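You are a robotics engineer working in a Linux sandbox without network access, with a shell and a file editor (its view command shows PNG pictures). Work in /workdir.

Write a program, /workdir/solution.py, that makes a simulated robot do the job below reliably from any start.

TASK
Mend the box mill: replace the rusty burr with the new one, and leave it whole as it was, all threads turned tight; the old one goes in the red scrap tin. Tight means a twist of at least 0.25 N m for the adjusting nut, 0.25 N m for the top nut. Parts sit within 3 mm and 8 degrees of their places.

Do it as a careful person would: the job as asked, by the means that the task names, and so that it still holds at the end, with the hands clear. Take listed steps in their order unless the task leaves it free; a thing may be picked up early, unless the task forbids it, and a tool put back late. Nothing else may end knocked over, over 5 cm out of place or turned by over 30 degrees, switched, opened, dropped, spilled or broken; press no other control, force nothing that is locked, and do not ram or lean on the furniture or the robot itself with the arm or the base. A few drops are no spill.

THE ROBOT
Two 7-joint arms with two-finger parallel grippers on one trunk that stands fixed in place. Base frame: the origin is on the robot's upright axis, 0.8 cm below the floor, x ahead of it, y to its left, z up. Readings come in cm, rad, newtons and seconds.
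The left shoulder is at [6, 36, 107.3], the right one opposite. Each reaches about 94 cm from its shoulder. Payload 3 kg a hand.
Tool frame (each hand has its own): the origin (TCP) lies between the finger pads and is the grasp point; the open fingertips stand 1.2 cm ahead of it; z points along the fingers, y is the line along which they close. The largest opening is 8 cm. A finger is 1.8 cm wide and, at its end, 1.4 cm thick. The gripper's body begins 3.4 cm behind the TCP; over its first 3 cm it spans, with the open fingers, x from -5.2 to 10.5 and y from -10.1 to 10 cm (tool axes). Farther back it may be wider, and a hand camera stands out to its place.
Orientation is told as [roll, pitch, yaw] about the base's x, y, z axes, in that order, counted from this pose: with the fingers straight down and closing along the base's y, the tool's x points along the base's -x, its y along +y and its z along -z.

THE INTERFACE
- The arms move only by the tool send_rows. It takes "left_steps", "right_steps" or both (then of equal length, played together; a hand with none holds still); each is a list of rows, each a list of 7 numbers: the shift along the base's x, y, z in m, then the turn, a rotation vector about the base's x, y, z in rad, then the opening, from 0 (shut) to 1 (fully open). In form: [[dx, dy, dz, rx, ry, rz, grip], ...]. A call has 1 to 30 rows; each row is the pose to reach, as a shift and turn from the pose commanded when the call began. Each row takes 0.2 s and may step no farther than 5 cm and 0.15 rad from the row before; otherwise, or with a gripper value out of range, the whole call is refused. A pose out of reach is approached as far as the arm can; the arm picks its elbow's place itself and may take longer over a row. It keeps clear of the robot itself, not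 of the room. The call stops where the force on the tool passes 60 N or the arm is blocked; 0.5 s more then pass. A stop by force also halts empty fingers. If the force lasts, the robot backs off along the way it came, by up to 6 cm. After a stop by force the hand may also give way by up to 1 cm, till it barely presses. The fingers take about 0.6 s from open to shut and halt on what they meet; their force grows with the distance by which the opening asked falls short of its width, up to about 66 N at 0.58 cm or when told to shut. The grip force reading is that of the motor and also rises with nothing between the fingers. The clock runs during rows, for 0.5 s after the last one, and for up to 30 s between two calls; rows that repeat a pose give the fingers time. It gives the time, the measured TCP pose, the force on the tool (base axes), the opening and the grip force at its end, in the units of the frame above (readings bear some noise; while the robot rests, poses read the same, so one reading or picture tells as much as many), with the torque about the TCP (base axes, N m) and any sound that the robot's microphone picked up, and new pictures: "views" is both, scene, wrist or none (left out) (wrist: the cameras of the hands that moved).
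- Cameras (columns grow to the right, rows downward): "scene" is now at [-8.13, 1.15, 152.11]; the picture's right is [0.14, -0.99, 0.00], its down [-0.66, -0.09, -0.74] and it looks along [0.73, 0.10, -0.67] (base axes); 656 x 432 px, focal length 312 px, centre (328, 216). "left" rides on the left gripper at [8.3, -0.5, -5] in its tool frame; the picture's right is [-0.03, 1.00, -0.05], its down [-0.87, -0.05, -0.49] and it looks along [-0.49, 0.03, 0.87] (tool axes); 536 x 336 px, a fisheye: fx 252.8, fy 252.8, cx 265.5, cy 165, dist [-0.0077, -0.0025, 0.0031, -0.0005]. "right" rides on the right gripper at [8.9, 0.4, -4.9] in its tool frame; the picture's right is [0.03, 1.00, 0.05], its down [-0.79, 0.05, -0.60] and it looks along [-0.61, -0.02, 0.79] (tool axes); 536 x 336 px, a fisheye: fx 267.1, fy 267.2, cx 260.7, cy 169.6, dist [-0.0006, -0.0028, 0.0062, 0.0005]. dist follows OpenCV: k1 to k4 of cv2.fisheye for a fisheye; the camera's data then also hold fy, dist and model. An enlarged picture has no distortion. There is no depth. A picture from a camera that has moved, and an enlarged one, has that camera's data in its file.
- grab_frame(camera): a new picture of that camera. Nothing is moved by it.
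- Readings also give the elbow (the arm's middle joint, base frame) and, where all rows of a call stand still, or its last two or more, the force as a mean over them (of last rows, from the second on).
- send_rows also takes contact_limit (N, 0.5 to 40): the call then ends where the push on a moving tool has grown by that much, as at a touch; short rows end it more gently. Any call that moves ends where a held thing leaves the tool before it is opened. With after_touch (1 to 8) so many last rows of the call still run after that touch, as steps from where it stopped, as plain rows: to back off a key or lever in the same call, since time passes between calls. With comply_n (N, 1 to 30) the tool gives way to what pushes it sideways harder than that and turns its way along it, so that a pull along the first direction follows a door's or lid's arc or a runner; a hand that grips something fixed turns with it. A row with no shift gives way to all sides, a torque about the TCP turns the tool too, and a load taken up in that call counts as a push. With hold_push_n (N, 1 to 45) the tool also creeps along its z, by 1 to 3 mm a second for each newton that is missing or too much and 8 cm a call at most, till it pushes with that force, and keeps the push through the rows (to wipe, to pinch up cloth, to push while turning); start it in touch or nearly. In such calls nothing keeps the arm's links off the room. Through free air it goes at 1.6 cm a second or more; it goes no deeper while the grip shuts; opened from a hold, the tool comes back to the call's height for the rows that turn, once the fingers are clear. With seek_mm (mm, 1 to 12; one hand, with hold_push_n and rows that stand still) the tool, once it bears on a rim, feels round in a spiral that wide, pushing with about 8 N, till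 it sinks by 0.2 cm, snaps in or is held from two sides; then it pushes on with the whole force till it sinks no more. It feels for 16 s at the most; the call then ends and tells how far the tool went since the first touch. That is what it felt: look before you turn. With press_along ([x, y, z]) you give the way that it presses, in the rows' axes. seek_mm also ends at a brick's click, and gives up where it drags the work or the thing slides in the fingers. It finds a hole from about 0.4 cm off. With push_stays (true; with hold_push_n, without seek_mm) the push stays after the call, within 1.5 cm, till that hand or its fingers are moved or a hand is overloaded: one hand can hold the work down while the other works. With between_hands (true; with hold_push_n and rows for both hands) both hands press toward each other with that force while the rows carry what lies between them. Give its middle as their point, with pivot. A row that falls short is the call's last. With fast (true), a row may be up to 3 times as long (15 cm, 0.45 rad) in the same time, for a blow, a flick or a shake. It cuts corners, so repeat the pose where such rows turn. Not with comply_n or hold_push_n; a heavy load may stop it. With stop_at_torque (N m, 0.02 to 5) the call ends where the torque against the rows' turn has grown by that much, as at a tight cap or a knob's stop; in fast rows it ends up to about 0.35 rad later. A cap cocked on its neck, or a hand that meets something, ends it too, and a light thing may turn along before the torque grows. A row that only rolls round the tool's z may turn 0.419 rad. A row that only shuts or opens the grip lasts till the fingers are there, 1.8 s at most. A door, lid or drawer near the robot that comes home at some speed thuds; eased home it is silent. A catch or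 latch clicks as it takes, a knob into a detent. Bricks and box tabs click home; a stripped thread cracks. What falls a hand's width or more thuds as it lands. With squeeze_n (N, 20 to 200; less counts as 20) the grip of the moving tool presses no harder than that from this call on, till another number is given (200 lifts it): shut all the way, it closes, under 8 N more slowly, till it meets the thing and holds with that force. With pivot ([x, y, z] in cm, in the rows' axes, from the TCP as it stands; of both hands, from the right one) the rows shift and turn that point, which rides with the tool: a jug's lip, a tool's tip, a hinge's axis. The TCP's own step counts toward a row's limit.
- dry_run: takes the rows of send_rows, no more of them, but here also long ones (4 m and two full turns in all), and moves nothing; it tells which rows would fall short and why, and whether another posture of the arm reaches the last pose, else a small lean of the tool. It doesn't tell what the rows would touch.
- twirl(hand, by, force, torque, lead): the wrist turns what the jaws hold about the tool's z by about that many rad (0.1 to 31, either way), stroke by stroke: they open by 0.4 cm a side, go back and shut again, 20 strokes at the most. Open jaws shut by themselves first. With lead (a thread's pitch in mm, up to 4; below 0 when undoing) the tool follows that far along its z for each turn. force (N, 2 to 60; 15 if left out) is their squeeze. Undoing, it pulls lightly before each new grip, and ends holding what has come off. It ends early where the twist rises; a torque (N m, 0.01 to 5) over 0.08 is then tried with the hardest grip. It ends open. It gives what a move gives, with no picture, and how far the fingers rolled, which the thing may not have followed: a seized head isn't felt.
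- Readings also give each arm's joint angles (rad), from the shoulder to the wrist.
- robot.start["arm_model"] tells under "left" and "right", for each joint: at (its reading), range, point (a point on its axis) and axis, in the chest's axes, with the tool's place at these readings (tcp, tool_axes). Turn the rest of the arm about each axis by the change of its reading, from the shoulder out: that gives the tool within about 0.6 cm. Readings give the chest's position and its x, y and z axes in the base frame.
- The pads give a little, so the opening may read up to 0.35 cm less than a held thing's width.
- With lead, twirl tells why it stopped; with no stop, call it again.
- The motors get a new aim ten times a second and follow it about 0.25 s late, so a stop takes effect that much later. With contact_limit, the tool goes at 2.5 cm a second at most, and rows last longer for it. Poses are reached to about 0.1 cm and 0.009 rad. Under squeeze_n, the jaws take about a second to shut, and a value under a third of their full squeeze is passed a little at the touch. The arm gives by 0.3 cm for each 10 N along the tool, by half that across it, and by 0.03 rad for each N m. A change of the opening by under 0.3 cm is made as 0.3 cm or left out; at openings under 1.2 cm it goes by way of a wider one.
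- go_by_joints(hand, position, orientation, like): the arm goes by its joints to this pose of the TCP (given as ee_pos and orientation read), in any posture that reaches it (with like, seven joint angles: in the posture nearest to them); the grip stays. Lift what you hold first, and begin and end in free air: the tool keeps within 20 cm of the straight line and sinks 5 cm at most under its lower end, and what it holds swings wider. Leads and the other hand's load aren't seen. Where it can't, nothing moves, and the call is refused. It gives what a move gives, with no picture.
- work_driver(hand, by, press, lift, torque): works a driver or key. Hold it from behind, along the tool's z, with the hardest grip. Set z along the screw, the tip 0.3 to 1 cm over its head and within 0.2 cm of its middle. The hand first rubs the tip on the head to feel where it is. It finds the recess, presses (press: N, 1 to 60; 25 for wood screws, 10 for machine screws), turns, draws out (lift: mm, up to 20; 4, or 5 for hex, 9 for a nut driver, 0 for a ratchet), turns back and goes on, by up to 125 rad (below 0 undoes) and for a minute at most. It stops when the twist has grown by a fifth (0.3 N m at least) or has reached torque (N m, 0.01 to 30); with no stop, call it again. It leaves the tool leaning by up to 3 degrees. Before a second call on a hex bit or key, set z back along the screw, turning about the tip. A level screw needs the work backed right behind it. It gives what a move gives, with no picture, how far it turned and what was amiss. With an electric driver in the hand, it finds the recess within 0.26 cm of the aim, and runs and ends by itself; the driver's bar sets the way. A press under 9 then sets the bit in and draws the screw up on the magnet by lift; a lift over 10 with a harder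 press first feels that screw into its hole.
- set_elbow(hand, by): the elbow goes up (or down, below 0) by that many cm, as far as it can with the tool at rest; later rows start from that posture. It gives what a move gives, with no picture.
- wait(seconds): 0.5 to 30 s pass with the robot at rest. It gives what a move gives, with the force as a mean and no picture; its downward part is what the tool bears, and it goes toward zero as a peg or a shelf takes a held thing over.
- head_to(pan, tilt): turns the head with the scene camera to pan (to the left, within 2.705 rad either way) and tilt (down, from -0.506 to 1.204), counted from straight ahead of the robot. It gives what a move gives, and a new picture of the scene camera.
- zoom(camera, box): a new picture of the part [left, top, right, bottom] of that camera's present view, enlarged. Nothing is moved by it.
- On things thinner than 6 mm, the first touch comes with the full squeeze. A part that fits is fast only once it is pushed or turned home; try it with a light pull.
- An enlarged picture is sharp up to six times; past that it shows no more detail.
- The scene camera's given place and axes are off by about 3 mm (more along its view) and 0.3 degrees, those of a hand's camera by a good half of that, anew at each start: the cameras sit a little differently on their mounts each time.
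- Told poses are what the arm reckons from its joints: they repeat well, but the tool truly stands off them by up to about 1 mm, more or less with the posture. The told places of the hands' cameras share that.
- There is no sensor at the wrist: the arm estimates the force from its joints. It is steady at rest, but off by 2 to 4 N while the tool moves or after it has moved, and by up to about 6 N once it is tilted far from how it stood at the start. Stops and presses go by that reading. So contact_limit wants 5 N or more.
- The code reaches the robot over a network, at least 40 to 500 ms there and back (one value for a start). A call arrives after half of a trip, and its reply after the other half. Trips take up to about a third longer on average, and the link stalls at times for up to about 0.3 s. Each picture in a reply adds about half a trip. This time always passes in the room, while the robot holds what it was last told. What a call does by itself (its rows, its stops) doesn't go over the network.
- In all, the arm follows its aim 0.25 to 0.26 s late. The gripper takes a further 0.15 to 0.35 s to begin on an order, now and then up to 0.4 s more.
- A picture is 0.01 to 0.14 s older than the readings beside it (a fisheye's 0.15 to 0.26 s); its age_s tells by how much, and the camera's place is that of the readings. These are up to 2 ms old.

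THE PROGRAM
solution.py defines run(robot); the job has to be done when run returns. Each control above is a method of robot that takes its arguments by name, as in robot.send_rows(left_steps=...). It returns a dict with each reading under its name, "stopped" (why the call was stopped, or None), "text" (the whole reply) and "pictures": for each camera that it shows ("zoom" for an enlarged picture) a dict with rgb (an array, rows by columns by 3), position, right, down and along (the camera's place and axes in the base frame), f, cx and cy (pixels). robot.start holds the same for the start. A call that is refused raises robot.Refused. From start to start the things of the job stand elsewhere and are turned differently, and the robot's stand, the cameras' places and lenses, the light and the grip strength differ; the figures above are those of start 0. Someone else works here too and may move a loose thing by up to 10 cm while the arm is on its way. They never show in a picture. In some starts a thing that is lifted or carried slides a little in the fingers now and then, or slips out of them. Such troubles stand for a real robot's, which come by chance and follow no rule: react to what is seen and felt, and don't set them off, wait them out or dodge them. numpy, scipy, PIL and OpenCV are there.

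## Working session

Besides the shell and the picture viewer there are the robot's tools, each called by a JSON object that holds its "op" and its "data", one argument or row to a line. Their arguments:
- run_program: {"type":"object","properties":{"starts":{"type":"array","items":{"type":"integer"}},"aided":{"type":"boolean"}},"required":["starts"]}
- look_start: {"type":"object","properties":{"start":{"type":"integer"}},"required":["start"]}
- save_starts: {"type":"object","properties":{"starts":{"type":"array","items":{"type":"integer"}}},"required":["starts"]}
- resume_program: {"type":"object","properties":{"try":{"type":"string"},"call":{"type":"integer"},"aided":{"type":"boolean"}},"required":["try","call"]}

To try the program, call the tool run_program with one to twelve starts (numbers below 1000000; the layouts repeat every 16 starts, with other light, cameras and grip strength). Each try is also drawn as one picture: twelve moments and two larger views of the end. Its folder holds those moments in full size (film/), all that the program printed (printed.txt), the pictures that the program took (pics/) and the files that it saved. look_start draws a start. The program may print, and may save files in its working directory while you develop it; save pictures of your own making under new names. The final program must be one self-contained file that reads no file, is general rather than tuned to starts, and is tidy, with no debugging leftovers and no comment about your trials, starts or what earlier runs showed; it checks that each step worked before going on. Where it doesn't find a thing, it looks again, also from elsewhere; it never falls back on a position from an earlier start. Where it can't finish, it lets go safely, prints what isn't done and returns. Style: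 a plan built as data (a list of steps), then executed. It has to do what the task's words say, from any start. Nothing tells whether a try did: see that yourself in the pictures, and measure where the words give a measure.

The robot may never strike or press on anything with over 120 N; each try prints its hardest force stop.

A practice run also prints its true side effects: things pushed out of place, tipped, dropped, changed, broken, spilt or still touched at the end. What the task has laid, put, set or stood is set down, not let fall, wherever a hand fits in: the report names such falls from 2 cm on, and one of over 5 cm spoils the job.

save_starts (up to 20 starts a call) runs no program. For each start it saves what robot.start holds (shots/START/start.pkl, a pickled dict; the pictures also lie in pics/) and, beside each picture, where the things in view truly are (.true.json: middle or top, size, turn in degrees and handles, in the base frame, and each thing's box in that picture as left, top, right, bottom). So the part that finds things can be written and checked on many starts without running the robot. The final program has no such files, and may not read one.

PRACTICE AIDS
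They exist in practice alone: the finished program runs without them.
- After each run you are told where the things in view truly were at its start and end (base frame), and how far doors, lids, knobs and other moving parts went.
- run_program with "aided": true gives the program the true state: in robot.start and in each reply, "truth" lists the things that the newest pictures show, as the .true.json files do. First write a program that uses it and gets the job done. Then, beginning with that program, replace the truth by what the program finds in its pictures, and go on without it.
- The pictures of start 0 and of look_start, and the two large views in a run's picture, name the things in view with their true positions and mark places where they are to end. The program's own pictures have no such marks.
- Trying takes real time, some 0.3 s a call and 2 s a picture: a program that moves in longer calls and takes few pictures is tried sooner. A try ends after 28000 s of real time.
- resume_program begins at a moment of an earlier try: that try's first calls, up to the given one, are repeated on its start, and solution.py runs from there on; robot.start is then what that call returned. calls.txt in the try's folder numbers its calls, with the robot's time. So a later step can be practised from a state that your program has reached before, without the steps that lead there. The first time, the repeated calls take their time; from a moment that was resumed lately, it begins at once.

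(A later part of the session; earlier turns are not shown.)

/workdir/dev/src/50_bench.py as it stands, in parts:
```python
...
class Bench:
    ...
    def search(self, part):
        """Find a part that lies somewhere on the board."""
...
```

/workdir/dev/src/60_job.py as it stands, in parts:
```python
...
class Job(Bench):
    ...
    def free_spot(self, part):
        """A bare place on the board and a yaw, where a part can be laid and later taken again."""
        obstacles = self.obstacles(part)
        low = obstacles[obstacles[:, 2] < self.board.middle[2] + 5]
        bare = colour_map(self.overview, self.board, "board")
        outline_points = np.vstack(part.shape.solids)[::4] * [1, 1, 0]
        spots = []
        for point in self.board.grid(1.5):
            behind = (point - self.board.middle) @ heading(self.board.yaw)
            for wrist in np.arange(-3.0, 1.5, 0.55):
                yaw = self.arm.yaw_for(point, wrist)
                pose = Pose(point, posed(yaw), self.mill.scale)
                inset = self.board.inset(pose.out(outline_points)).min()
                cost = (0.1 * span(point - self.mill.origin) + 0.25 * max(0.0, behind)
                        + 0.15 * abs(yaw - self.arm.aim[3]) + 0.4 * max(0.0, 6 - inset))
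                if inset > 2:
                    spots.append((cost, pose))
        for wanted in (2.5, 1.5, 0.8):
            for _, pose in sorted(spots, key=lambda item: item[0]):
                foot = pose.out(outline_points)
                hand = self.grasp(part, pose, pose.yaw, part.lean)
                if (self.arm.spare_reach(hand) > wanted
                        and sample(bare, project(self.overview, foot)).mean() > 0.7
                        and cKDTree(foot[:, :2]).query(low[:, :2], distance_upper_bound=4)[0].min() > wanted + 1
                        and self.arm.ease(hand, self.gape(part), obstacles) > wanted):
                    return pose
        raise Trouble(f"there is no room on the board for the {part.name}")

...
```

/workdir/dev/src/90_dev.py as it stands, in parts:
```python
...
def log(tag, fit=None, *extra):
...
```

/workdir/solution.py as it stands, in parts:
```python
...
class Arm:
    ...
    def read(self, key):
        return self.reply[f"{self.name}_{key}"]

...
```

View /workdir/pics/m.png

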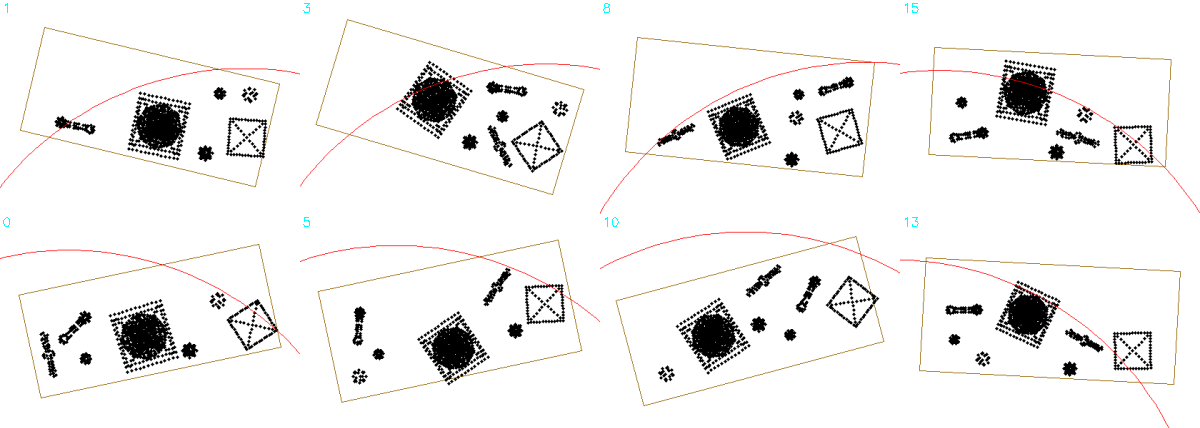

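```bash
cd /workdir && python3 - <<'E'
p='dev/src/60_job.py'; s=open(p).read()
s=s.replace("for wanted in (2.5, 1.5, 0.8):","for wanted in (1.4, 0.6):")
s=s.replace("np.arange(-3.0, 1.5, 0.55):","np.arange(-3.2, 1.61, 0.6 if part.round else 0.3):")
open(p,'w').write(s)
E
python3 dev/t_plan.py 1 3 8 15 17 19 24 35 13 29 31 10 | cut -c1-150; cat dev/src/*.py > solution.py
```

```text
1 r -8.9 [ 1. 19.]i6 [  6. -20.]i7 [  6. -26.]i4 NONE burr [ -7. -12.] [1.02 4.91 0.68 1.  ] [2.2, 1.4, 1.6, 0.0] 5.6
3 r 3.1 [ -6. -18.]i14 [ -0. -20.]i8 [-13. -15.]i6 [  0. -28.]i5 burr [-11.  -9.] [1.74 3.53 0.68 1.  ] [1.4, 1.1, 1.4, 1.9] 4.5
8 r -6.6 [  2. -16.]i13 [  7. -15.]i12 [ -4. -17.]i7 [-3. 16.]i4 burr [ -8. -14.] [2.1  3.14 0.68 1.  ] [1.0, 2.3, 1.2, 0.6] 5.1
15 l -0.3 [ -9. -15.]i9 [-2. 18.]i6 [-8. 15.]i8 [-13. -15.]i5 burr [-15.  -8.] [2.8  2.95 0.68 1.  ] [0.3, 1.2, 1.5, 1.5] 4.6
17 r -8.9 [ 2. 18.]i6 [  6. -19.]i9 [  8. -24.]i6 NONE burr [ -7. -12.] [1.02 4.91 0.68 1.  ] [2.1, 1.4, 2.7, 0.0] 5.3
19 r 3.1 [ -5. -18.]i14 [ -2. -21.]i10 [-11. -15.]i8 [ -1. -29.]i7 burr [-11.  -9.] [1.6  3.53 0.68 1.  ] [1.5, 1.5, 1.4, 1.6] 4.4
24 r -6.6 [ -2. -17.]i7 [  5. -16.]i15 [ 11. -11.]i10 [ 11. -32.]i4 burr [ -8. -14.] [3.3  3.34 0.68 1.  ] [1.8, 1.3, 1.9, 2.4] 4.3
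35 r 3.1 [ -7. -18.]i14 [ -3. -20.]i9 [-12. -16.]i8 [ -2. -28.]i6 burr [-11.  -9.] [1.9  3.53 0.68 1.  ] [1.4, 1.4, 1.4, 1.5] 4.2
13 l -3.6 [ -8. -14.]i8 [-0. 18.]i8 [-8. 19.]i7 [ 7. 16.]i7 burr [-14. -11.] [2.96 3.34 0.68 1.  ] [1.3, 1.9, 2.5, 1.5] 4.2
29 l -3.6 [ -8. -15.]i8 [ 0. 18.]i8 [-6. 16.]i8 [-1. 22.]i4 burr [-14. -11.] [2.85 4.32 0.68 1.  ] [1.8, 0.9, 1.7, 1.4] 3.9
31 l -0.3 [ -8. -15.]i8 [ 0. 18.]i8 [-6. 18.]i8 [-11.   9.]i4 burr [-15.  -8.] [2.68 4.12 0.68 1.  ] [1.5, 1.0, 0.8, 0.8] 4.2
10 l -23.5 [  1. -16.]i9 [  6. -17.]i14 [-5. 13.]i8 [  2. -25.]i8 burr [  3. -12.] [0.97 4.91 0.68 1.  ] [0.7, 0.8, 1.7, 1.7] 3.6
```

{"op": "run_program", "data": {
  "starts": [0],
  "aided": true
}}

```text
start 0: the program ran to its end; ended at 1234 s after 693 calls; force stops 0; side effects: none; picture: runs/015_start0/film.png
truly, at the start (base frame, cm): wooden box mill middle [62.5, 16.7, 86.3], turned -73.0 degrees; new burr middle [59.4, 5.3, 79.8], turned 20.0 degrees; mill bridge middle [63.0, 16.9, 90.5], turned -73.0 degrees; box mill handle middle [64.2, 12.9, 93.8], turned -73.0 degrees; adjusting nut middle [63.0, 16.9, 91.5], turned -73.0 degrees; top nut middle [63.0, 16.9, 94.8], turned 178.0 degrees; rusty burr middle [63.0, 16.9, 88.1], turned -73.0 degrees; red scrap tin top [65.9, -10.7, 78.4], turned 123.0 degrees; measure button middle [47.8, 52.8, 79.8], slid to -0.0 (shut 0.0, open 0.3); laser measure middle [49.3, 54.0, 78.2], turned 38.0 degrees; red scrap tin middle [65.9, -10.7, 78.8], turned 33.0 degrees
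truly, at the end (base frame, cm): wooden box mill middle [62.1, 16.5, 86.3], turned -77.0 degrees; new burr middle [62.6, 16.6, 88.1], turned -81.0 degrees; mill bridge middle [62.5, 16.7, 90.5], turned -77.0 degrees; box mill handle middle [63.4, 12.8, 94.2], turned -78.0 degrees; adjusting nut middle [62.5, 16.6, 91.5], turned -163.0 degrees; top nut middle [62.5, 16.6, 94.4], turned -59.0 degrees; rusty burr middle [66.0, -10.9, 80.2], turned -94.0 degrees; red scrap tin top [65.9, -10.8, 78.4], turned 123.0 degrees; measure button middle [47.8, 52.8, 79.8], slid to -0.0 (shut 0.0, open 0.3); laser measure middle [49.3, 54.0, 78.2], turned 38.0 degrees
truly, parts that move: measure button slides from 0 (shut) to 3 (open) mm: -0 at the start, -0 to -0 on the way, -0 at the end; wire bail turns from 0 (shut) to 115 (open) degrees: 0 at the start, 0 to 0 on the way, 0 at the end
take off the top nut: the top nut slipped out of the fingers
tighten the adjusting nut: row 2 steps farther than a row can; nothing moved
The mill is mended.
t 1234 calls 692 zooms 54 real 2956 cpu 30
```

```bash
cd /workdir; grep -v '^    ' runs/015_start0/log.txt | cut -c1-170
```

```text
[0 t0 z0] == find and measure the mill | 
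[17 t27 z7] == find the new burr and the scrap tin | 
[19 t31 z8] on board new burr sup 0.75 yaw -0.0 tilt 0.0 err [-0.05 -0.1   0.04] true yaw 20.0 tilt 0 | 0.7
[21 t34 z9] == feel the height of the board | 
[27 t54 z9] == bring the mill within reach | 
[27 t54 z9] == note how the handle points | 
[29 t58 z10] mill sup 0.79 yaw -72.9 tilt 0.0 err [0.02 0.09 0.04] true yaw -73.0 tilt 0 | 0.86
[29 t58 z10] on mill handle sup 0.26 yaw -72.5 tilt 0.7 err [-0.03  0.14  0.38] true yaw -72.0 tilt 7 | 
[29 t58 z10] on mill handle sup 0.44 yaw -72.4 tilt 7.6 err [ 0.05 -0.06 -0.24] true yaw -72.0 tilt 7 | 
[29 t58 z10] == take off the top nut | 
[31 t64 z11] mill sup 0.71 yaw -71.8 tilt 0.0 err [-0.01  0.07  0.04] true yaw -73.0 tilt 0 | 0.83
[31 t64 z11] on mill top nut sup 0.67 yaw -71.8 tilt 0.0 err [-0.09  0.02 -0.01] true yaw 178.0 tilt 0 | 
[50 t140 z11] pull | 0.0 -0.3
[52 t141 z12] in hand top nut sup 0.71 yaw -71.8 tilt 0.2 err [ 0.02  0.18 -0.12] true yaw 41.0 tilt 0 | [-0.23 -0.    0.12] -0.0
[60 t167 z12] == take off the top nut | 
[64 t173 z14] on board top nut sup 0.70 yaw -0.0 tilt 0.0 err [0.08 0.04 0.01] true yaw -108.0 tilt 0 | 0.79
[64 t173 z14] grasp top nut true [59.7, 31.4, 79.1] [78.0, 80.2] tilt 0 | 2.01 4.91 0.0 True
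[68 t184 z15] on board top nut sup 0.80 yaw -0.0 tilt 0.0 err [0.03 0.07 0.01] true yaw -108.0 tilt 0 | 0.82
[77 t208 z15] set down top nut true [59.8, 31.2, 79.1] [78.0, 80.2] tilt 0 | -0.01
[79 t210 z15] == take off the handle | 
[81 t213 z16] mill sup 0.80 yaw -71.8 tilt 0.0 err [-0.04 -0.05  0.04] true yaw -73.0 tilt 0 | 0.92
[81 t213 z16] on mill handle sup 0.34 yaw -70.7 tilt 0.2 err [-0.08  0.08  0.46] true yaw -71.0 tilt 8 | 
[81 t213 z16] on mill handle sup 0.55 yaw -70.8 tilt 7.7 err [-0.01 -0.16 -0.22] true yaw -71.0 tilt 8 | 
[86 t224 z17] in hand handle sup 0.53 yaw -70.8 tilt 5.9 err [ 0.   -0.14 -0.15] true yaw -71.0 tilt 7 | [-0.09 -0.03  0.06] -0.03
[91 t241 z17] set down handle true [71.6, -0.9, 80.2] [78.0, 82.3] tilt 0 | -0.11
[93 t243 z17] == take off the adjusting nut | 
[96 t250 z18] mill sup 0.75 yaw -71.7 tilt 0.0 err [-0.05  0.04  0.04] true yaw -73.0 tilt 0 | 0.91
[96 t250 z18] on mill adjusting nut sup 0.73 yaw -71.7 tilt 0.0 err [-0.02  0.09 -0.03] true yaw -73.0 tilt 0 | 
[115 t324 z18] pull | 1.5 0.7
[117 t326 z19] in hand adjusting nut sup 0.99 yaw -71.7 tilt 0.1 err [ 0.04  0.09 -0.09] true yaw 153.0 tilt 0 | [-0.03  0.02  0.07] 0.0
[122 t342 z19] set down adjusting nut true [61.7, 36.2, 78.5] [78.0, 79.1] tilt 0 | -0.04
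[124 t345 z19] == take off the bridge | 
[127 t351 z20] mill sup 0.77 yaw -72.0 tilt 0.0 err [0.02 0.01 0.04] true yaw -73.0 tilt 0 | 0.86
[127 t351 z20] on mill bridge sup 0.70 yaw -72.5 tilt 1.0 err [-0.01 -0.01 -0.18] true yaw -73.0 tilt 0 | 
[133 t364 z21] in hand bridge sup 0.65 yaw -72.0 tilt 0.7 err [-0.04  0.   -0.02] true yaw -72.0 tilt 0 | [0.06 0.   0.05] -0.01
[138 t381 z21] set down bridge true [67.9, 36.1, 78.5] [78.0, 79.0] tilt 0 | -0.01
[140 t383 z21] == put the rusty burr in the scrap tin | 
[143 t389 z22] mill sup 0.81 yaw -72.7 tilt 0.0 err [-0.01 -0.01  0.04] true yaw -73.0 tilt 0 | 0.81
[143 t389 z22] on mill rusty burr sup 0.00 yaw -72.7 tilt 0.0 err [-0.09 -0.08 -0.01] true yaw -73.0 tilt 0 | 
[150 t405 z23] in hand rusty burr sup 0.83 yaw 169.5 tilt 0.0 err [ 0.01 -0.02 -0.06] true yaw -76.0 tilt 0 | [0.06 0.01 0.04] 0.0
[158 t426 z24] set down rusty burr true [65.9, -10.8, 80.2] [78.4, 82.0] tilt 1 | 0.06
[162 t431 z25] tin true [65.9, -10.7, 78.8] [78.0, 79.7] tilt 0 | [ 65.92 -10.72  77.99] [ 65.95 -10.81  78.44]
[162 t431 z25] == put in the new burr | 
[162 t431 z25] grasp new burr true [59.4, 5.3, 79.8] [78.0, 81.5] tilt 0 | 1.81 4.91 0.9 False
[166 t442 z26] on board new burr sup 0.67 yaw -0.0 tilt 0.0 err [-0.04 -0.   -0.04] true yaw 20.0 tilt 0 | 0.77
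[175 t465 z26] set down new burr true [62.7, 2.7, 79.8] [78.0, 81.6] tilt 1 | 0.03
[177 t468 z26] grasp new burr true [62.7, 2.7, 79.8] [78.0, 81.5] tilt 0 | 1.69 4.71 0.68 True
[182 t477 z27] on board new burr sup 0.56 yaw 2.7 tilt 0.0 err [ 0.03  0.05 -0.04] true yaw 23.0 tilt 0 | 0.55
[188 t489 z28] mill sup 0.84 yaw -72.6 tilt 0.0 err [ 0.02 -0.    0.04] true yaw -73.0 tilt 0 | 0.79
[190 t491 z29] in hand new burr sup 0.76 yaw -100.3 tilt 2.0 err [0.02 0.05 0.18] true yaw -77.0 tilt 1 | [-0.03  0.01 -0.1 ] -0.04
[192 t495 z29] entry new burr true [62.9, 17.0, 95.5] [93.6, 97.3] tilt 1 | 0.06
[195 t502 z29] rest new burr true [62.8, 17.0, 88.2] [86.3, 90.0] tilt 1 | 0.3
[199 t507 z30] mill sup 0.84 yaw -72.6 tilt 0.0 err [-0.01  0.01  0.04] true yaw -73.0 tilt 0 | 0.79
[199 t507 z30] on mill new burr sup 0.62 yaw -100.4 tilt 0.1 err [-0.09  0.    0.28] true yaw -77.0 tilt 0 | 
[199 t507 z30] == put on the bridge | 
[199 t507 z30] grasp bridge true [67.9, 36.1, 78.5] [78.0, 78.9] tilt 0 | 1.99 0.0 0.0 True
[203 t519 z31] on board bridge sup 0.81 yaw -79.9 tilt 0.0 err [ 0.01 -0.03 -0.03] true yaw -80.0 tilt 0 | 1.0
[209 t530 z32] mill sup 0.83 yaw -72.6 tilt 0.0 err [-0.01  0.1   0.04] true yaw -73.0 tilt 0 | 0.84
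[211 t533 z33] in hand bridge sup 0.72 yaw -72.7 tilt 0.4 err [ 0.02  0.01 -0.05] true yaw -73.0 tilt 0 | [-0.03  0.02  0.1 ] -0.01
[213 t536 z33] entry bridge true [62.8, 17.0, 94.6] [94.0, 95.1] tilt 0 | 0.07
[216 t543 z33] rest bridge true [62.8, 17.0, 90.5] [90.0, 91.0] tilt 0 | -0.06
[220 t547 z34] mill sup 0.81 yaw -72.1 tilt 0.0 err [0.01 0.04 0.04] true yaw -73.0 tilt 0 | 0.82
[220 t547 z34] on mill bridge sup 0.65 yaw -72.7 tilt 0.9 err [ 0.02 -0.04 -0.24] true yaw -73.0 tilt 0 | 
[220 t547 z34] == put on the adjusting nut | 
[220 t547 z34] grasp adjusting nut true [61.7, 36.2, 78.5] [78.0, 79.1] tilt 0 | 2.54 0.2 0.0 True
[224 t557 z35] on board adjusting nut sup 0.84 yaw -98.6 tilt 0.0 err [ 0.02 -0.02  0.03] true yaw 127.0 tilt 0 | 1.0
[230 t568 z36] mill sup 0.82 yaw -72.0 tilt 0.0 err [-0.   -0.02  0.04] true yaw -73.0 tilt 0 | 0.87
[232 t571 z37] in hand adjusting nut sup 0.92 yaw -76.0 tilt 0.3 err [ 0.02 -0.02 -0.02] true yaw 156.0 tilt 0 | [-0.08  0.    0.08] 0.01
[234 t574 z37] entry adjusting nut true [62.8, 17.0, 94.6] [94.0, 95.1] tilt 1 | 0.03
[237 t580 z37] rest adjusting nut true [62.8, 17.0, 92.3] [91.7, 92.8] tilt 0 | -0.01
[241 t584 z38] mill sup 0.76 yaw -72.8 tilt 0.0 err [-0.01  0.06  0.04] true yaw -73.0 tilt 0 | 0.85
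[241 t584 z38] on mill adjusting nut sup 0.77 yaw -76.7 tilt 0.4 err [ 0.02 -0.02 -0.03] true yaw 157.0 tilt 0 | 
[241 t584 z38] == tighten the adjusting nut | 
[243 t586 z39] mill sup 0.82 yaw -72.0 tilt 0.0 err [0.01 0.03 0.04] true yaw -73.0 tilt 0 | 0.86
[459 t867 z39] == tighten the adjusting nut | 
[461 t868 z40] mill sup 0.80 yaw -73.0 tilt 0.0 err [-0.02  0.01  0.04] true yaw -73.0 tilt 0 | 0.87
[554 t968 z40] twist | 0.07 0.44
[556 t970 z40] twist | 0.07 0.87
[561 t976 z41] mill sup 0.82 yaw -75.6 tilt 0.0 err [-0.02  0.01  0.04] true yaw -77.0 tilt 0 | 0.78
[561 t976 z41] on mill adjusting nut sup 0.81 yaw -75.6 tilt 0.0 err [0.03 0.03 0.01] true yaw -162.0 tilt 0 | 
[561 t976 z41] == put on the handle | 
[561 t976 z41] grasp handle true [71.5, -0.7, 80.1] [78.0, 82.3] tilt 0 | 1.03 0.0 0.0 True
[565 t986 z42] on board handle sup 0.40 yaw -73.2 tilt 0.0 err [-0.05 -0.1   0.03] true yaw -73.0 tilt 0 | 0.72
[571 t996 z43] mill sup 0.72 yaw -72.1 tilt 0.0 err [-0.08 -0.06  0.04] true yaw -77.0 tilt 0 | 0.82
[573 t1000 z44] in hand handle sup 0.64 yaw -71.6 tilt 2.1 err [ 0.04 -0.15 -0.2 ] true yaw -72.0 tilt 0 | [-0.05 -0.03  0.07] 0.04
[575 t1003 z44] entry handle true [63.7, 12.9, 96.4] [94.0, 98.7] tilt 2 | 0.05
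[578 t1008 z44] rest handle true [63.8, 12.9, 94.3] [92.0, 96.6] tilt 2 | -0.08
[582 t1013 z45] mill sup 0.83 yaw -75.7 tilt 0.0 err [-0.04  0.01  0.04] true yaw -77.0 tilt 0 | 0.8
[582 t1013 z45] on mill handle sup 0.36 yaw -73.3 tilt 2.2 err [-0.21  0.1   0.46] true yaw -71.0 tilt 8 | 
[582 t1013 z45] == point the handle as it was | 
[584 t1015 z46] mill sup 0.79 yaw -76.7 tilt 0.0 err [-0.02  0.08  0.04] true yaw -77.0 tilt 0 | 0.86
[584 t1015 z46] on mill handle sup 0.36 yaw -71.3 tilt 1.1 err [-0.12  0.18  0.55] true yaw -71.0 tilt 8 | 
[584 t1015 z46] on mill handle sup 0.54 yaw -71.2 tilt 8.0 err [-0.   -0.09 -0.26] true yaw -71.0 tilt 8 | 
[586 t1018 z47] mill sup 0.81 yaw -75.7 tilt 0.0 err [-0.04  0.01  0.04] true yaw -77.0 tilt 0 | 0.89
[586 t1018 z47] on mill handle sup 0.33 yaw -70.7 tilt 1.4 err [-0.09  0.16  0.58] true yaw -71.0 tilt 8 | 
[586 t1018 z47] on mill handle sup 0.57 yaw -71.2 tilt 8.6 err [-0.03 -0.16 -0.29] true yaw -71.0 tilt 8 | 
[594 t1034 z48] mill sup 0.77 yaw -76.5 tilt 0.0 err [-0.01 -0.06  0.04] true yaw -77.0 tilt 0 | 0.85
[594 t1034 z48] on mill handle sup 0.42 yaw -75.9 tilt 1.8 err [-0.09 -0.05  0.29] true yaw -75.0 tilt 8 | 
[594 t1034 z48] on mill handle sup 0.58 yaw -75.0 tilt 8.5 err [ 0.04 -0.23 -0.3 ] true yaw -75.0 tilt 8 | 
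[594 t1034 z48] == put on the top nut | 
[594 t1034 z48] grasp top nut true [59.8, 31.2, 79.1] [78.0, 80.2] tilt 0 | 2.04 4.91 0.0 True
[598 t1043 z49] on board top nut sup 0.78 yaw -6.4 tilt 0.0 err [-0.04  0.02  0.01] true yaw -114.0 tilt 0 | 0.82
[604 t1054 z50] mill sup 0.83 yaw -75.7 tilt 0.0 err [-0.01  0.03  0.04] true yaw -77.0 tilt 0 | 0.86
[606 t1056 z51] in hand top nut sup 0.85 yaw 14.0 tilt 0.3 err [ 0.09 -0.31 -0.27] true yaw -93.0 tilt 0 | [-0.31  0.    0.28] 0.01
[608 t1060 z51] entry top nut true [62.5, 16.7, 95.6] [94.5, 96.8] tilt 1 | 0.35
[609 t1061 z51] rest top nut true [62.5, 16.6, 95.4] [94.2, 96.5] tilt 0 | -0.03
[613 t1066 z52] mill sup 0.80 yaw -76.0 tilt 0.0 err [-0.02  0.01  0.04] true yaw -77.0 tilt 0 | 0.85
[613 t1066 z52] on mill top nut sup 0.45 yaw 13.5 tilt 0.3 err [ 0.15 -0.26 -0.33] true yaw -93.0 tilt 0 | 
[613 t1066 z52] == tighten the top nut | 
[615 t1068 z53] mill sup 0.77 yaw -76.3 tilt 0.0 err [-0.02  0.01  0.04] true yaw -77.0 tilt 0 | 0.88
[671 t1209 z53] twist | 0.04 0.32
[673 t1211 z53] twist | 0.04 0.37
[675 t1213 z53] twist | 0.04 0.33
[677 t1215 z53] twist | 0.04 0.28
[679 t1217 z53] twist | 0.04 0.33
[681 t1219 z53] twist | 0.04 0.4
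[683 t1220 z53] twist | 0.04 0.44
[685 t1223 z53] twist | 0.04 0.52
[687 t1225 z53] twist | 0.04 0.58
[691 t1229 z54] mill sup 0.82 yaw -76.0 tilt 0.0 err [-0.02 -0.02  0.04] true yaw -77.0 tilt 0 | 0.86
[691 t1229 z54] on mill top nut sup 0.66 yaw -76.0 tilt 0.0 err [ 0.03 -0.    0.05] true yaw -59.0 tilt 0 | 
[691 t1229 z54] == take the hand away | 
```

View /workdir/runs/015_start0/film.png

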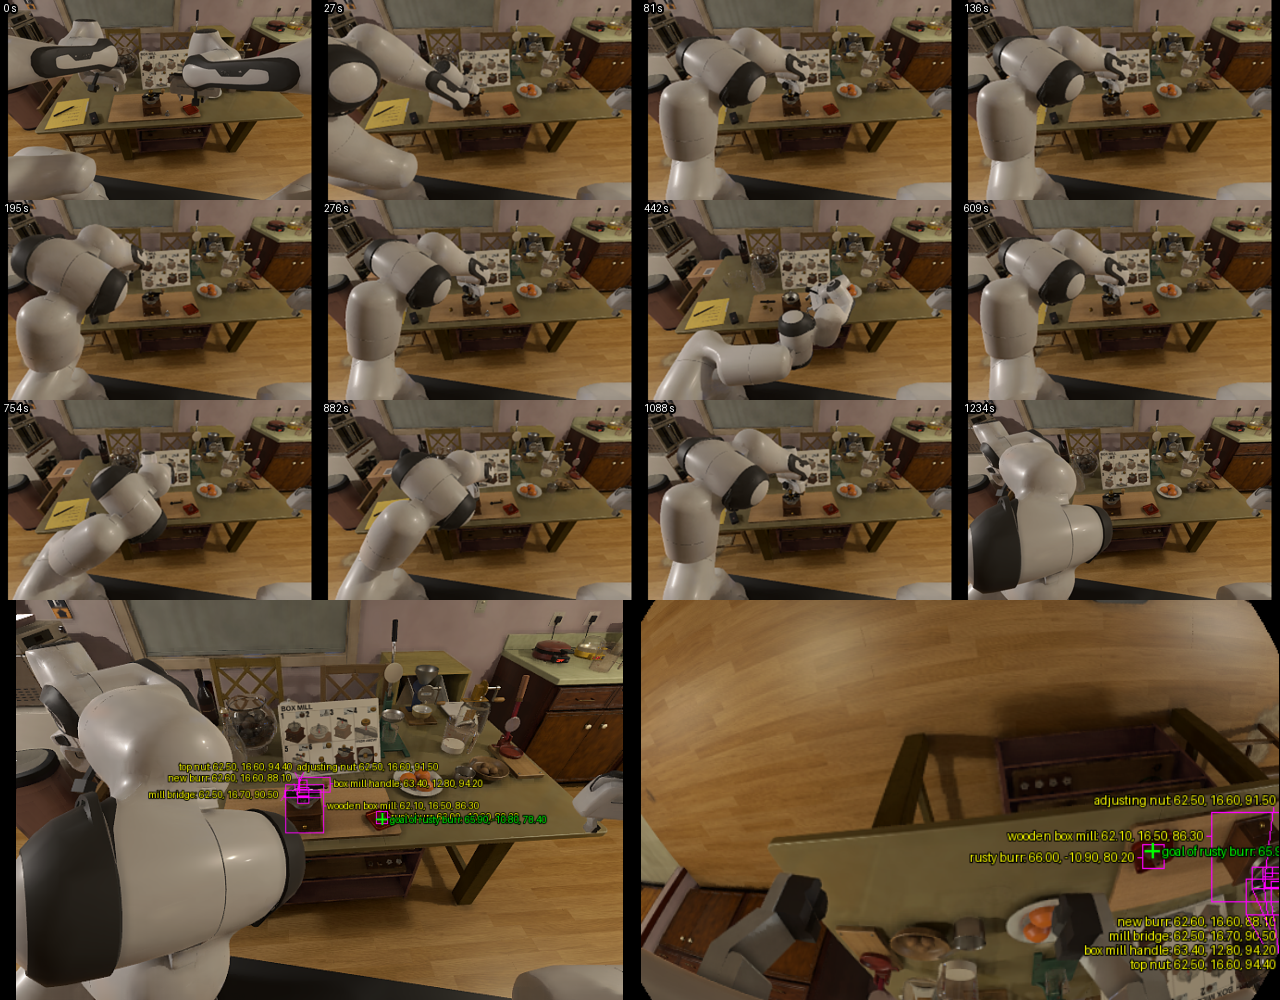

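```bash
cd /workdir && L=runs/015_start0/log.txt; f(){ awk -v a=$1 -v b=$2 '/^    /{if($1>=a&&$1<=b)print}' $L | sed -e 's/  */ /g' -e "s/, /,/g" | cut -c1-$3; }; f 32 37 190; echo; f 48 60 260; echo; f 244 275 230
```

```text
 32 t66.2 n2 p[62.94,16.97,99.92] d[0.03 0.06 0.01] o[0.002,-0.004,2.562] F[0.8,-1.7,1.3] Tz0.06 w4.46 q7 -3.569 {}
 33 t69.3 n13 p[62.91,16.91,94.79] d[-0. -0. -0.04] o[0.002,-0.004,2.562] F[-0.2,-1.2,1.9] Tz0.08 w4.46 q7 -3.613 {'contact_limit': 7}
 34 t71.7 n4 p[62.92,16.91,94.8] d[ 0.01 -0. -0.03] o[0.002,-0.004,2.562] F[-0.1,-1.1,1.8] Tz0.09 w2.42 q7 -3.613 {'squeeze_n': 200}
 35 t74.9 n13 p[62.94,16.92,94.9] d[ 0.03 0.01 -0.03] o[-0.002,-0.004,1.483] F[5.8,-0.8,0.7] Tz0.06 w2.41 q7 1.178 {}
 36 t80.7 n17 p[62.88,16.95,94.91] d[-0.03 0.04 -0.02] o[-0.002,-0.002,2.562] F[0.9,-1.4,1.8] Tz0.06 w2.46 q7 -3.615 {'squeeze_n': 30}
 37 t83.9 n13 p[62.92,16.98,95.03] d[ 0.01 0.07 -0.01] o[-0.003,0.002,1.483] F[4.5,1.3,-0.1] Tz0.01 w2.44 q7 1.176 {}

 48 t135.6 n17 p[62.92,16.9,95.53] d[ 0.01 -0.01 -0.02] o[-0.002,0.002,2.559] F[-0.5,-1.3,1.5] Tz0.05 w2.49 q7 -3.606 {'squeeze_n': 200}
 49 t138.8 n13 p[62.9,16.9,95.56] d[-0.01 -0.01 -0.02] o[0.0,-0.002,1.475] F[0.3,-0.2,0.0] Tz0.1 w2.49 q7 1.176 {}
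 50 t140.2 n4 p[62.9,16.91,96.02] d[-0.01 -0. -0.06] o[0.0,-0.002,1.475] F[0.4,-0.1,-0.3] Tz0.14 w2.49 q7 1.178 {}
 51 t141.3 n3 p[62.89,16.95,97.0] d[-0.02 0.04 -0.08] o[0.0,-0.002,1.475] F[0.7,-1.0,-1.2] Tz0.05 w2.49 q7 1.183 {'contact_limit': 8}
 53 t147.2 n21 p[60.0,30.13,99.86] d[-0.06 0.01 -0.05] o[-0.002,-0.002,-1.213] F[0.9,-0.6,0.4] Tz-0.03 w2.49 q7 -1.395 {}
 54 t148.4 n3 p[59.74,31.49,99.88] d[-0.03 0.05 -0.03] o[0.0,-0.002,-1.487] F[-0.4,-1.5,-0.8] Tz-0.01 w2.49 q7 -1.639 {}
 55 t153.2 n21 p[59.74,31.47,89.37] d[-0.03 0.03 -0.05] o[0.0,-0.002,-1.487] F[0.2,-1.7,-0.2] Tz0.09 w2.49 q7 -1.829 {'contact_limit': 10}
 56 t155.0 n16 p[59.74,31.47,85.98] d[-0.03 0.03 4.54] o[-0.002,-0.002,-1.487] F[0.2,-1.0,0.0] Tz-0.1 w0.0 q7 -1.887 {'contact_limit': 10} STOP stopped in row 7 (left hand): the held thing left the tool; the commanded pose is now the measured onestopped in row
 57 t157.6 n10 p[59.76,31.49,81.45] d[-0.01 0.05 0.01] o[0.0,-0.002,-1.487] F[0.5,0.6,3.2] Tz0.0 w0.0 q7 -1.958 {'contact_limit': 10}
 58 t158.8 n2 p[59.76,31.5,81.44] d[-0.01 0.06 0. ] o[0.0,-0.002,-1.487] F[1.0,0.3,1.4] Tz0.0 w1.5 q7 -1.958 {'squeeze_n': 200}
 59 t163.6 n21 p[59.73,31.43,91.9] d[-0.04 -0.01 -0.02] o[-0.001,-0.002,-1.485] F[-0.3,-0.3,0.0] Tz-0.04 w1.5 q7 -1.789 {'contact_limit': 12}
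 60 t167.4 n16 p[59.77,31.4,99.91] d[-0. -0.04 0. ] o[0.0,-0.002,-1.487] F[1.1,-0.9,0.2] Tz-0.17 w1.5 q7 -1.656 {'contact_limit': 12}

 244 t587.9 n3 p[62.82,16.94,99.88] d[-0.01 -0.02 -0.03] o[-0.019,-0.004,-1.127] F[0.7,-0.9,1.4] Tz-0.07 w5.49 q7 -1.152 {}
 245 t591.3 n14 p[62.8,16.92,93.14] d[-0.03 -0.04 0.02] o[-0.019,-0.004,-1.127] F[-0.8,-0.2,2.2] Tz0.15 w5.49 q7 -1.223 {'contact_limit': 10}
 246 t595.5 n10 p[62.79,16.94,93.11] d[-0.04 -0.02 -0.01] o[-0.026,0.003,1.475] F[-0.8,-0.7,2.1] Tz0.11 w3.52 q7 1.175 {'squeeze_n': 30}
 247 t599.2 n13 p[62.84,16.93,92.97] d[ 0.01 -0.03 0.06] o[-0.021,0.003,2.555] F[-0.2,-1.0,3.1] Tz0.02 w3.5 q7 -3.576 {'stop_at_torque': 0.5}
 248 t605.5 n17 p[62.82,16.91,92.96] d[-0.01 -0.05 -0.05] o[-0.019,-0.004,1.473] F[0.0,-0.8,1.3] Tz0.0 w3.5 q7 1.176 {'squeeze_n': 30}
 249 t609.4 n13 p[62.84,16.91,92.86] d[ 0.01 -0.05 -0.05] o[-0.016,0.0,2.56] F[-0.2,-0.6,0.7] Tz0.05 w3.5 q7 -3.578 {'stop_at_torque': 0.5}
 250 t616.0 n17 p[62.81,16.93,93.13] d[-0.02 -0.03 0.22] o[-0.021,0.003,1.476] F[-1.7,-0.8,4.5] Tz0.05 w3.5 q7 1.175 {'squeeze_n': 30}
 251 t619.2 n13 p[62.83,16.92,93.0] d[-0. -0.04 0.19] o[-0.023,0.004,2.555] F[-1.4,1.0,5.7] Tz0.07 w3.5 q7 -3.578 {'stop_at_torque': 0.5}
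 252 t625.2 n17 p[62.83,16.92,92.85] d[-0. -0.04 0.04] o[-0.022,-0.005,1.478] F[-0.2,0.4,1.5] Tz-0.14 w3.53 q7 1.18 {'squeeze_n': 30}
 253 t629.7 n13 p[62.83,16.95,92.71] d[-0. -0.01 0.01] o[-0.017,0.002,2.559] F[1.0,-0.6,1.9] Tz0.17 w3.52 q7 -3.59 {'stop_at_torque': 0.5}
 254 t635.3 n17 p[62.81,16.94,92.73] d[-0.02 -0.02 0.03] o[-0.021,-0.004,1.476] F[-0.3,-1.8,2.1] Tz0.03 w3.54 q7 1.176 {'squeeze_n': 30}
 255 t638.5 n13 p[62.86,16.92,92.62] d[ 0.03 -0.04 0.02] o[-0.019,0.004,2.559] F[0.0,-0.1,-0.2] Tz-0.08 w3.53 q7 -3.581 {'stop_at_torque': 0.5}
 256 t643.9 n17 p[62.83,16.94,92.61] d[-0. -0.02 0.01] o[-0.021,-0.002,1.478] F[-0.1,0.0,1.4] Tz0.12 w3.56 q7 1.176 {'squeeze_n': 30}
 257 t644.9 n2 p[62.83,16.94,92.61] d[-0. -0.02 0.01] o[-0.021,-0.002,1.478] F[-0.5,-0.2,1.4] Tz0.11 w3.56 q7 1.176 {}
 258 t649.7 n21 p[62.87,16.97,92.54] d[ 0.04 0.01 -0.01] o[-0.021,0.002,-1.124] F[0.0,-1.3,1.6] Tz-0.07 w3.55 q7 -1.222 {'stop_at_torque': 0.25}
 259 t656.0 n21 p[62.83,16.93,92.49] d[-0. -0.03 -0.01] o[-0.023,0.003,2.557] F[0.0,-1.4,0.5] Tz-0.05 w3.55 q7 -3.581 {'stop_at_torque': 0.25}
 260 t661.5 n16 p[62.81,16.9,92.48] d[-0.02 -0.06 -0.02] o[-0.021,-0.001,1.473] F[-1.1,0.5,1.1] Tz0.05 w3.58 q7 1.171 {'squeeze_n': 30}
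 261 t662.4 n2 p[62.81,16.9,92.48] d[-0.02 -0.06 -0.02] o[-0.021,-0.001,1.473] F[-0.9,0.5,0.9] Tz0.05 w3.58 q7 1.171 {}
 262 t667.6 n21 p[62.83,16.99,92.42] d[-0. 0.03 -0.02] o[-0.021,0.005,-1.124] F[0.0,0.6,-0.2] Tz-0.09 w3.58 q7 -1.218 {'stop_at_torque': 0.25}
 263 t670.2 n21 p[62.86,16.98,92.41] d[0.03 0.02 0.02] o[-0.023,0.003,-1.722] F[0.7,0.5,0.8] Tz0.16 w3.58 q7 -1.763 {'stop_at_torque': 0.25} STOP stopped in row 6 (left hand): the torque grew by the amount asked; the commanded pos
 264 t671.2 n2 p[62.86,16.98,92.41] d[0.03 0.02 0. ] o[-0.023,0.003,-1.722] F[0.7,-0.1,0.9] Tz0.16 w3.58 q7 -1.761 {}
 265 t675.2 n17 p[62.87,16.9,92.37] d[ 0.04 -0.06 -0.02] o[-0.023,0.005,2.553] F[1.6,-2.8,2.5] Tz0.06 w3.58 q7 -3.595 {'stop_at_torque': 0.25}
 266 t680.4 n16 p[62.83,16.97,92.4] d[-0. 0.01 0.01] o[-0.023,0.002,1.478] F[-0.9,-1.7,1.9] Tz-0.01 w3.58 q7 1.168 {'squeeze_n': 30}
 267 t681.4 n2 p[62.82,16.97,92.4] d[-0.01 0.01 0.01] o[-0.023,0.002,1.478] F[-0.7,-1.7,1.8] Tz0.0 w3.58 q7 1.168 {}
 268 t682.7 n21 p[62.83,16.97,92.39] d[-0. 0.01 0.01] o[-0.021,-0.002,1.171] F[-1.1,-1.3,0.9] Tz-0.08 w3.58 q7 0.876 {'stop_at_torque': 0.25} STOP stopped in row 4 (left hand): the torque grew by the amount asked; the commanded po
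 269 t683.7 n2 p[62.83,16.97,92.39] d[-0. 0.01 0. ] o[-0.021,0.0,1.171] F[-0.9,-1.6,0.9] Tz-0.1 w3.58 q7 0.876 {}
 270 t684.6 n21 p[62.84,16.98,92.4] d[0.01 0.02 0.02] o[-0.012,-0.002,1.143] F[1.3,-2.1,0.5] Tz-0.06 w3.59 q7 0.855 {'stop_at_torque': 0.25} STOP stopped in row 2 (left hand): the torque grew by the amount asked; the commanded pos
 271 t685.6 n2 p[62.84,16.98,92.4] d[0.01 0.02 0. ] o[-0.012,0.0,1.145] F[1.4,-1.7,0.7] Tz-0.02 w3.58 q7 0.853 {}
 272 t686.5 n21 p[62.86,17.02,92.39] d[0.03 0.06 0.01] o[-0.017,0.002,1.126] F[0.8,-1.0,2.0] Tz0.06 w3.59 q7 0.833 {'stop_at_torque': 0.25} STOP stopped in row 2 (left hand): the torque grew by the amount asked; the commanded pose
 273 t687.5 n2 p[62.86,17.01,92.39] d[0.03 0.05 0. ] o[-0.017,0.0,1.126] F[0.4,0.0,2.2] Tz0.15 w3.58 q7 0.833 {}
 274 t688.4 n21 p[62.9,17.03,92.4] d[0.07 0.07 0.02] o[-0.014,0.0,1.103] F[-0.5,0.5,2.2] Tz-0.17 w3.59 q7 0.813 {'stop_at_torque': 0.25} STOP stopped in row 2 (left hand): the torque grew by the amount asked; the commanded pose is
 275 t689.4 n2 p[62.9,17.03,92.4] d[0.07 0.07 0. ] o[-0.014,0.0,1.103] F[-0.3,0.3,2.2] Tz-0.17 w3.59 q7 0.815 {}
```

```bash
cd /workdir && L=runs/015_start0/log.txt; grep -o 'STOP.*' $L | sed 's/row [0-9]*/row N/g' | cut -c1-330 | sort | uniq -c | sort -rn | head; cat > dev/calls.py <<'E'
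import sys,re
run,a,b=sys.argv[1],int(sys.argv[2]),int(sys.argv[3]); short=len(sys.argv)>4
for l in open(f'/workdir/runs/{run}/log.txt'):
    if l.startswith('    '):
        n=int(l.split()[0])
        if a<=n<=b:
            if short:
                print(f"{n}:{re.search(r'o\[.*?,.*?, (.*?)\]',l)[1]},T{re.search(r'Tz(\S+)',l)[1]}{'!' if 'STOP' in l else ''}{'G' if 'squeeze' in l else ''}",end=' ')
            else: print(re.sub(r'  *',' ',l.strip()).replace(', ',',').replace("'",'').replace('stopped in ','')[:200])
    elif not short:
        n=int(l[1:].split()[0])
        if a<=n<=b: print(l.strip()[:170])
E
python3 dev/calls.py 015_start0 276 340 s; echo; python3 dev/calls.py 015_start0 440 470 s; echo;  python3 dev/calls.py 015_start0 540 557 s; echo; echo; python3 dev/calls.py 015_start0 616 690 s; echo; python3 dev/calls.py 015_start0 22 27;python3 dev/calls.py 015_start0 191 196
```

```text
    152 STOP stopped in row N (left hand): the torque grew by the amount asked; the commanded pose is now the measured onestopped in row N (left hand): the torque grew by the amount asked; the commanded pose is now the measured one
     22 STOP stopped in row N (left hand): the force on the tool changed by as much as was asked; the commanded pose now lies on the row's line, as far along as the tool gotstopped in row N (left hand): the force on the tool changed by as much as was asked; the commanded pose now lies on the row's line, as far along as the tool got
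      1 STOP stopped in row N (left hand): the held thing left the tool; the commanded pose is now the measured onestopped in row N (left hand): the held thing left the tool; the commanded pose is now the measured one
276:1.074,T0.03! 277:1.074,T0.01 278:0.805,T-0.16! 279:0.808,T0.03 280:0.777,T-0.25! 281:0.778,T-0.3 282:0.743,T-0.27! 283:0.745,T-0.25 284:0.717,T-0.03! 285:0.719,T-0.06 286:0.703,T-0.07! 287:0.703,T0.04 288:0.686,T0.07! 289:0.688,T0.06 290:0.677,T0.16! 291:0.677,T0.13 292:0.67,T0.16! 293:0.67,T0.09 294:0.665,T0.03! 295:0.665,T-0.05 296:0.656,T-0.01! 297:0.656,T0.1 298:0.653,T0.08! 299:0.653,T0.09 300:0.653,T0.03! 301:0.653,T0.15 302:0.651,T0.01! 303:0.651,T0.02 304:0.646,T-0.08! 305:0.646,T-0.04 306:0.646,T0.05! 307:0.646,T-0.02 308:0.641,T0.0! 309:0.641,T0.0 310:0.641,T-0.05! 311:0.641,T0.1 312:0.634,T-0.16! 313:0.634,T-0.02 314:0.628,T-0.09! 315:0.63,T0.04 316:0.625,T0.1! 317:0.627,T0.15 318:0.62,T-0.05! 319:0.621,T0.04 320:0.618,T0.02! 321:0.62,T0.05 322:0.613,T0.14! 323:0.614,T0.12 324:0.597,T0.06! 325:0.597,T0.02 326:0.588,T-0.03! 327:0.589,T0.07 328:0.588,T-0.02! 329:0.588,T-0.03 330:0.579,T-0.15! 331:0.579,T-0.07 332:0.572,T0.0! 333:0.574,T0.04 334:0.565,T-0.07! 335:0.567,T-0.04 336:0.557,T0.1! 337:0.557,T0.04 338:0.552,T-0.02! 339:0.552,T-0.04 340:0.539,T-0.07! 
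440:-0.553,T-0.25! 441:-0.552,T-0.22 442:-0.569,T-0.19! 443:-0.569,T-0.08 444:-0.604,T-0.19! 445:-0.602,T-0.14 446:-0.637,T-0.38! 447:-0.635,T-0.48 448:-0.661,T-0.46! 449:-0.66,T-0.43 450:-0.695,T-0.39! 451:-0.693,T-0.27 452:-0.735,T-0.25! 453:-0.733,T-0.22 454:-0.939,T0.17! 455:-0.939,T0.11 456:-0.939,T0.14! 457:-0.939,T0.2 458:-0.939,T0.16G 459:-0.939,T-0.01 460:-1.126,T0.04 462:-1.124,T0.04 463:-1.124,T0.1 464:1.477,T0.17G 465:-0.997,T0.01! 466:-0.997,T0.06 467:-0.997,T0.13! 468:-0.997,T0.14 469:-0.998,T0.15! 470:-0.998,T0.14 
540:-1.77,T-0.39 541:-1.819,T-0.35! 542:-1.819,T-0.3 543:-2.004,T-0.14! 544:-2.002,T-0.19 545:-2.017,T0.07! 546:-2.017,T0.09 547:-2.037,T0.07! 548:-2.035,T0.11 549:-2.045,T0.2! 550:-2.045,T0.23 551:-1.119,T0.05G 552:-1.119,T0.07 553:-1.143,T0.47 554:-1.145,T0.44 555:-1.164,T0.93 556:-1.166,T0.87 557:-1.166,T0.13G 

616:-1.133,T-0.01 617:-1.133,T-0.01 618:1.471,T0.01G 619:2.545,T0.17 620:1.466,T0.13G 621:2.543,T0.1 622:1.466,T0.03G 623:2.545,T0.05 624:1.468,T0.1G 625:2.546,T0.12 626:1.465,T0.08G 627:2.548,T0.02 628:1.468,T0.11G 629:1.468,T0.12 630:-1.132,T-0.04 631:2.548,T0.05 632:1.471,T0.06G 633:1.471,T0.06 634:-1.136,T0.07 635:2.552,T0.08 636:1.468,T0.13G 637:1.47,T0.14 638:-1.138,T0.08 639:2.55,T-0.01 640:1.468,T0.1G 641:1.468,T0.1 642:-0.251,T-0.13! 643:-0.248,T-0.08 644:-0.269,T-0.01! 645:-0.269,T-0.03 646:-0.3,T-0.24! 647:-0.295,T-0.15 648:-0.321,T-0.01! 649:-0.319,T0.04 650:-0.342,T0.01! 651:-0.342,T-0.06 652:-0.356,T0.2! 653:-0.356,T0.06 654:-0.366,T0.08! 655:-0.366,T0.07 656:-0.384,T-0.05! 657:-0.382,T0.01 658:-0.386,T-0.04! 659:-0.386,T-0.03 660:-0.405,T0.09! 661:-0.405,T0.05 662:-0.424,T0.1! 663:-0.422,T0.11 664:-0.439,T0.2! 665:-0.439,T0.19 666:-0.445,T0.26! 667:-0.443,T0.26 668:-1.133,T0.09G 669:-1.131,T0.04 670:-1.159,T0.41 671:-1.164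,T0.32 672:-1.194,T0.41 673:-1.199,T0.37 674:-1.227,T0.5 675:-1.232,T0.33 676:-1.258,T0.48 677:-1.262,T0.28 678:-1.291,T0.49 679:-1.297,T0.33 680:-1.328,T0.64 681:-1.335,T0.4 682:-1.358,T0.64 683:-1.363,T0.44 684:-1.393,T0.77 685:-1.4,T0.52 686:-1.426,T0.8 687:-1.433,T0.58 688:-1.452,T0.09G 689:-1.452,T0.08 690:-1.452,T0.08G 
22 t39.7 n19 p[59.72,31.23,99.96] d[-0.07 0.02 -0.02] o[0.0,-0.004,-1.483] F[-0.2,0.2,1.0] Tz0.03 w1.97 q7 -1.592 {}
23 t44.5 n21 p[59.77,31.25,89.59] d[-0.02 0.04 -0.06] o[0.0,-0.002,-1.485] F[-0.2,-0.1,2.5] Tz0.01 w1.97 q7 -1.801 {contact_limit: 10}
24 t48.7 n18 p[59.72,31.26,80.78] d[-0.07 0.05 -0.01] o[0.0,-0.002,-1.485] F[0.6,0.7,2.3] Tz0.02 w1.97 q7 -1.939 {contact_limit: 10}
25 t52.2 n19 p[59.77,31.21,79.21] d[-0.02 0. 1.12] o[0.0,-0.002,-1.485] F[-0.1,-0.5,1.6] Tz-0.01 w1.97 q7 -1.962 {contact_limit: 7} STOP row 15 (left hand): the force on the tool changed by as much as
26 t53.5 n8 p[59.77,31.21,79.21] d[-0.02 0. 1.12] o[0.0,-0.002,-1.485] F[0.7,-0.4,1.3] Tz0.01 w1.97 q7 -1.963 {contact_limit: 7} STOP row 3 (left hand): the force on the tool changed by as much as was
27 t54.5 n2 p[59.76,31.2,82.18] d[-0.03 -0.01 -0.03] o[0.0,-0.002,-1.485] F[0.1,-0.5,0.5] Tz0.01 w1.97 q7 -1.923 {}
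[27 t54 z9] == bring the mill within reach |
[27 t54 z9] == note how the handle points |
191 t492.2 n2 p[62.78,16.94,98.68] d[-0.03 -0.01 -0.01] o[-0.021,0.714,2.96] F[0.9,1.9,1.4] Tz-0.19 w1.54 q7 -2.592 {}
192 t494.6 n9 p[62.84,16.94,97.33] d[ 0.03 -0.01 -0.06] o[-0.021,0.714,2.96] F[1.1,1.1,1.5] Tz-0.25 w1.54 q7 -2.576 {contact_limit: 7}
[192 t495 z29] entry new burr true [62.9, 17.0, 95.5] [93.6, 97.3] tilt 1 | 0.06
193 t498.6 n17 p[62.86,16.95,90.65] d[ 0.05 -0. -0.06] o[-0.021,0.714,2.96] F[1.3,1.7,2.3] Tz-0.11 w1.54 q7 -2.484 {contact_limit: 9}
194 t501.0 n10 p[62.81,16.96,90.02] d[-0. 0.01 0.71] o[-0.021,0.714,2.96] F[1.0,2.0,3.1] Tz-0.2 w1.54 q7 -2.47 {contact_limit: 7} STOP row 9 (left hand): the force on the tool changed by as much as wa
195 t502.4 n5 p[62.8,16.97,90.01] d[-0.01 0.02 0.7 ] o[-0.021,0.714,2.96] F[0.9,2.6,3.0] Tz-0.24 w1.54 q7 -2.466 {contact_limit: 7} STOP row 4 (left hand): the force on the tool changed by as much as 
[195 t502 z29] rest new burr true [62.8, 17.0, 88.2] [86.3, 90.0] tilt 1 | 0.3
196 t503.8 n2 p[62.8,16.97,90.01] d[-0.01 0.02 0. ] o[-0.021,0.714,2.96] F[1.3,2.2,2.3] Tz-0.23 w2.94 q7 -2.466 {squeeze_n: 200}
```

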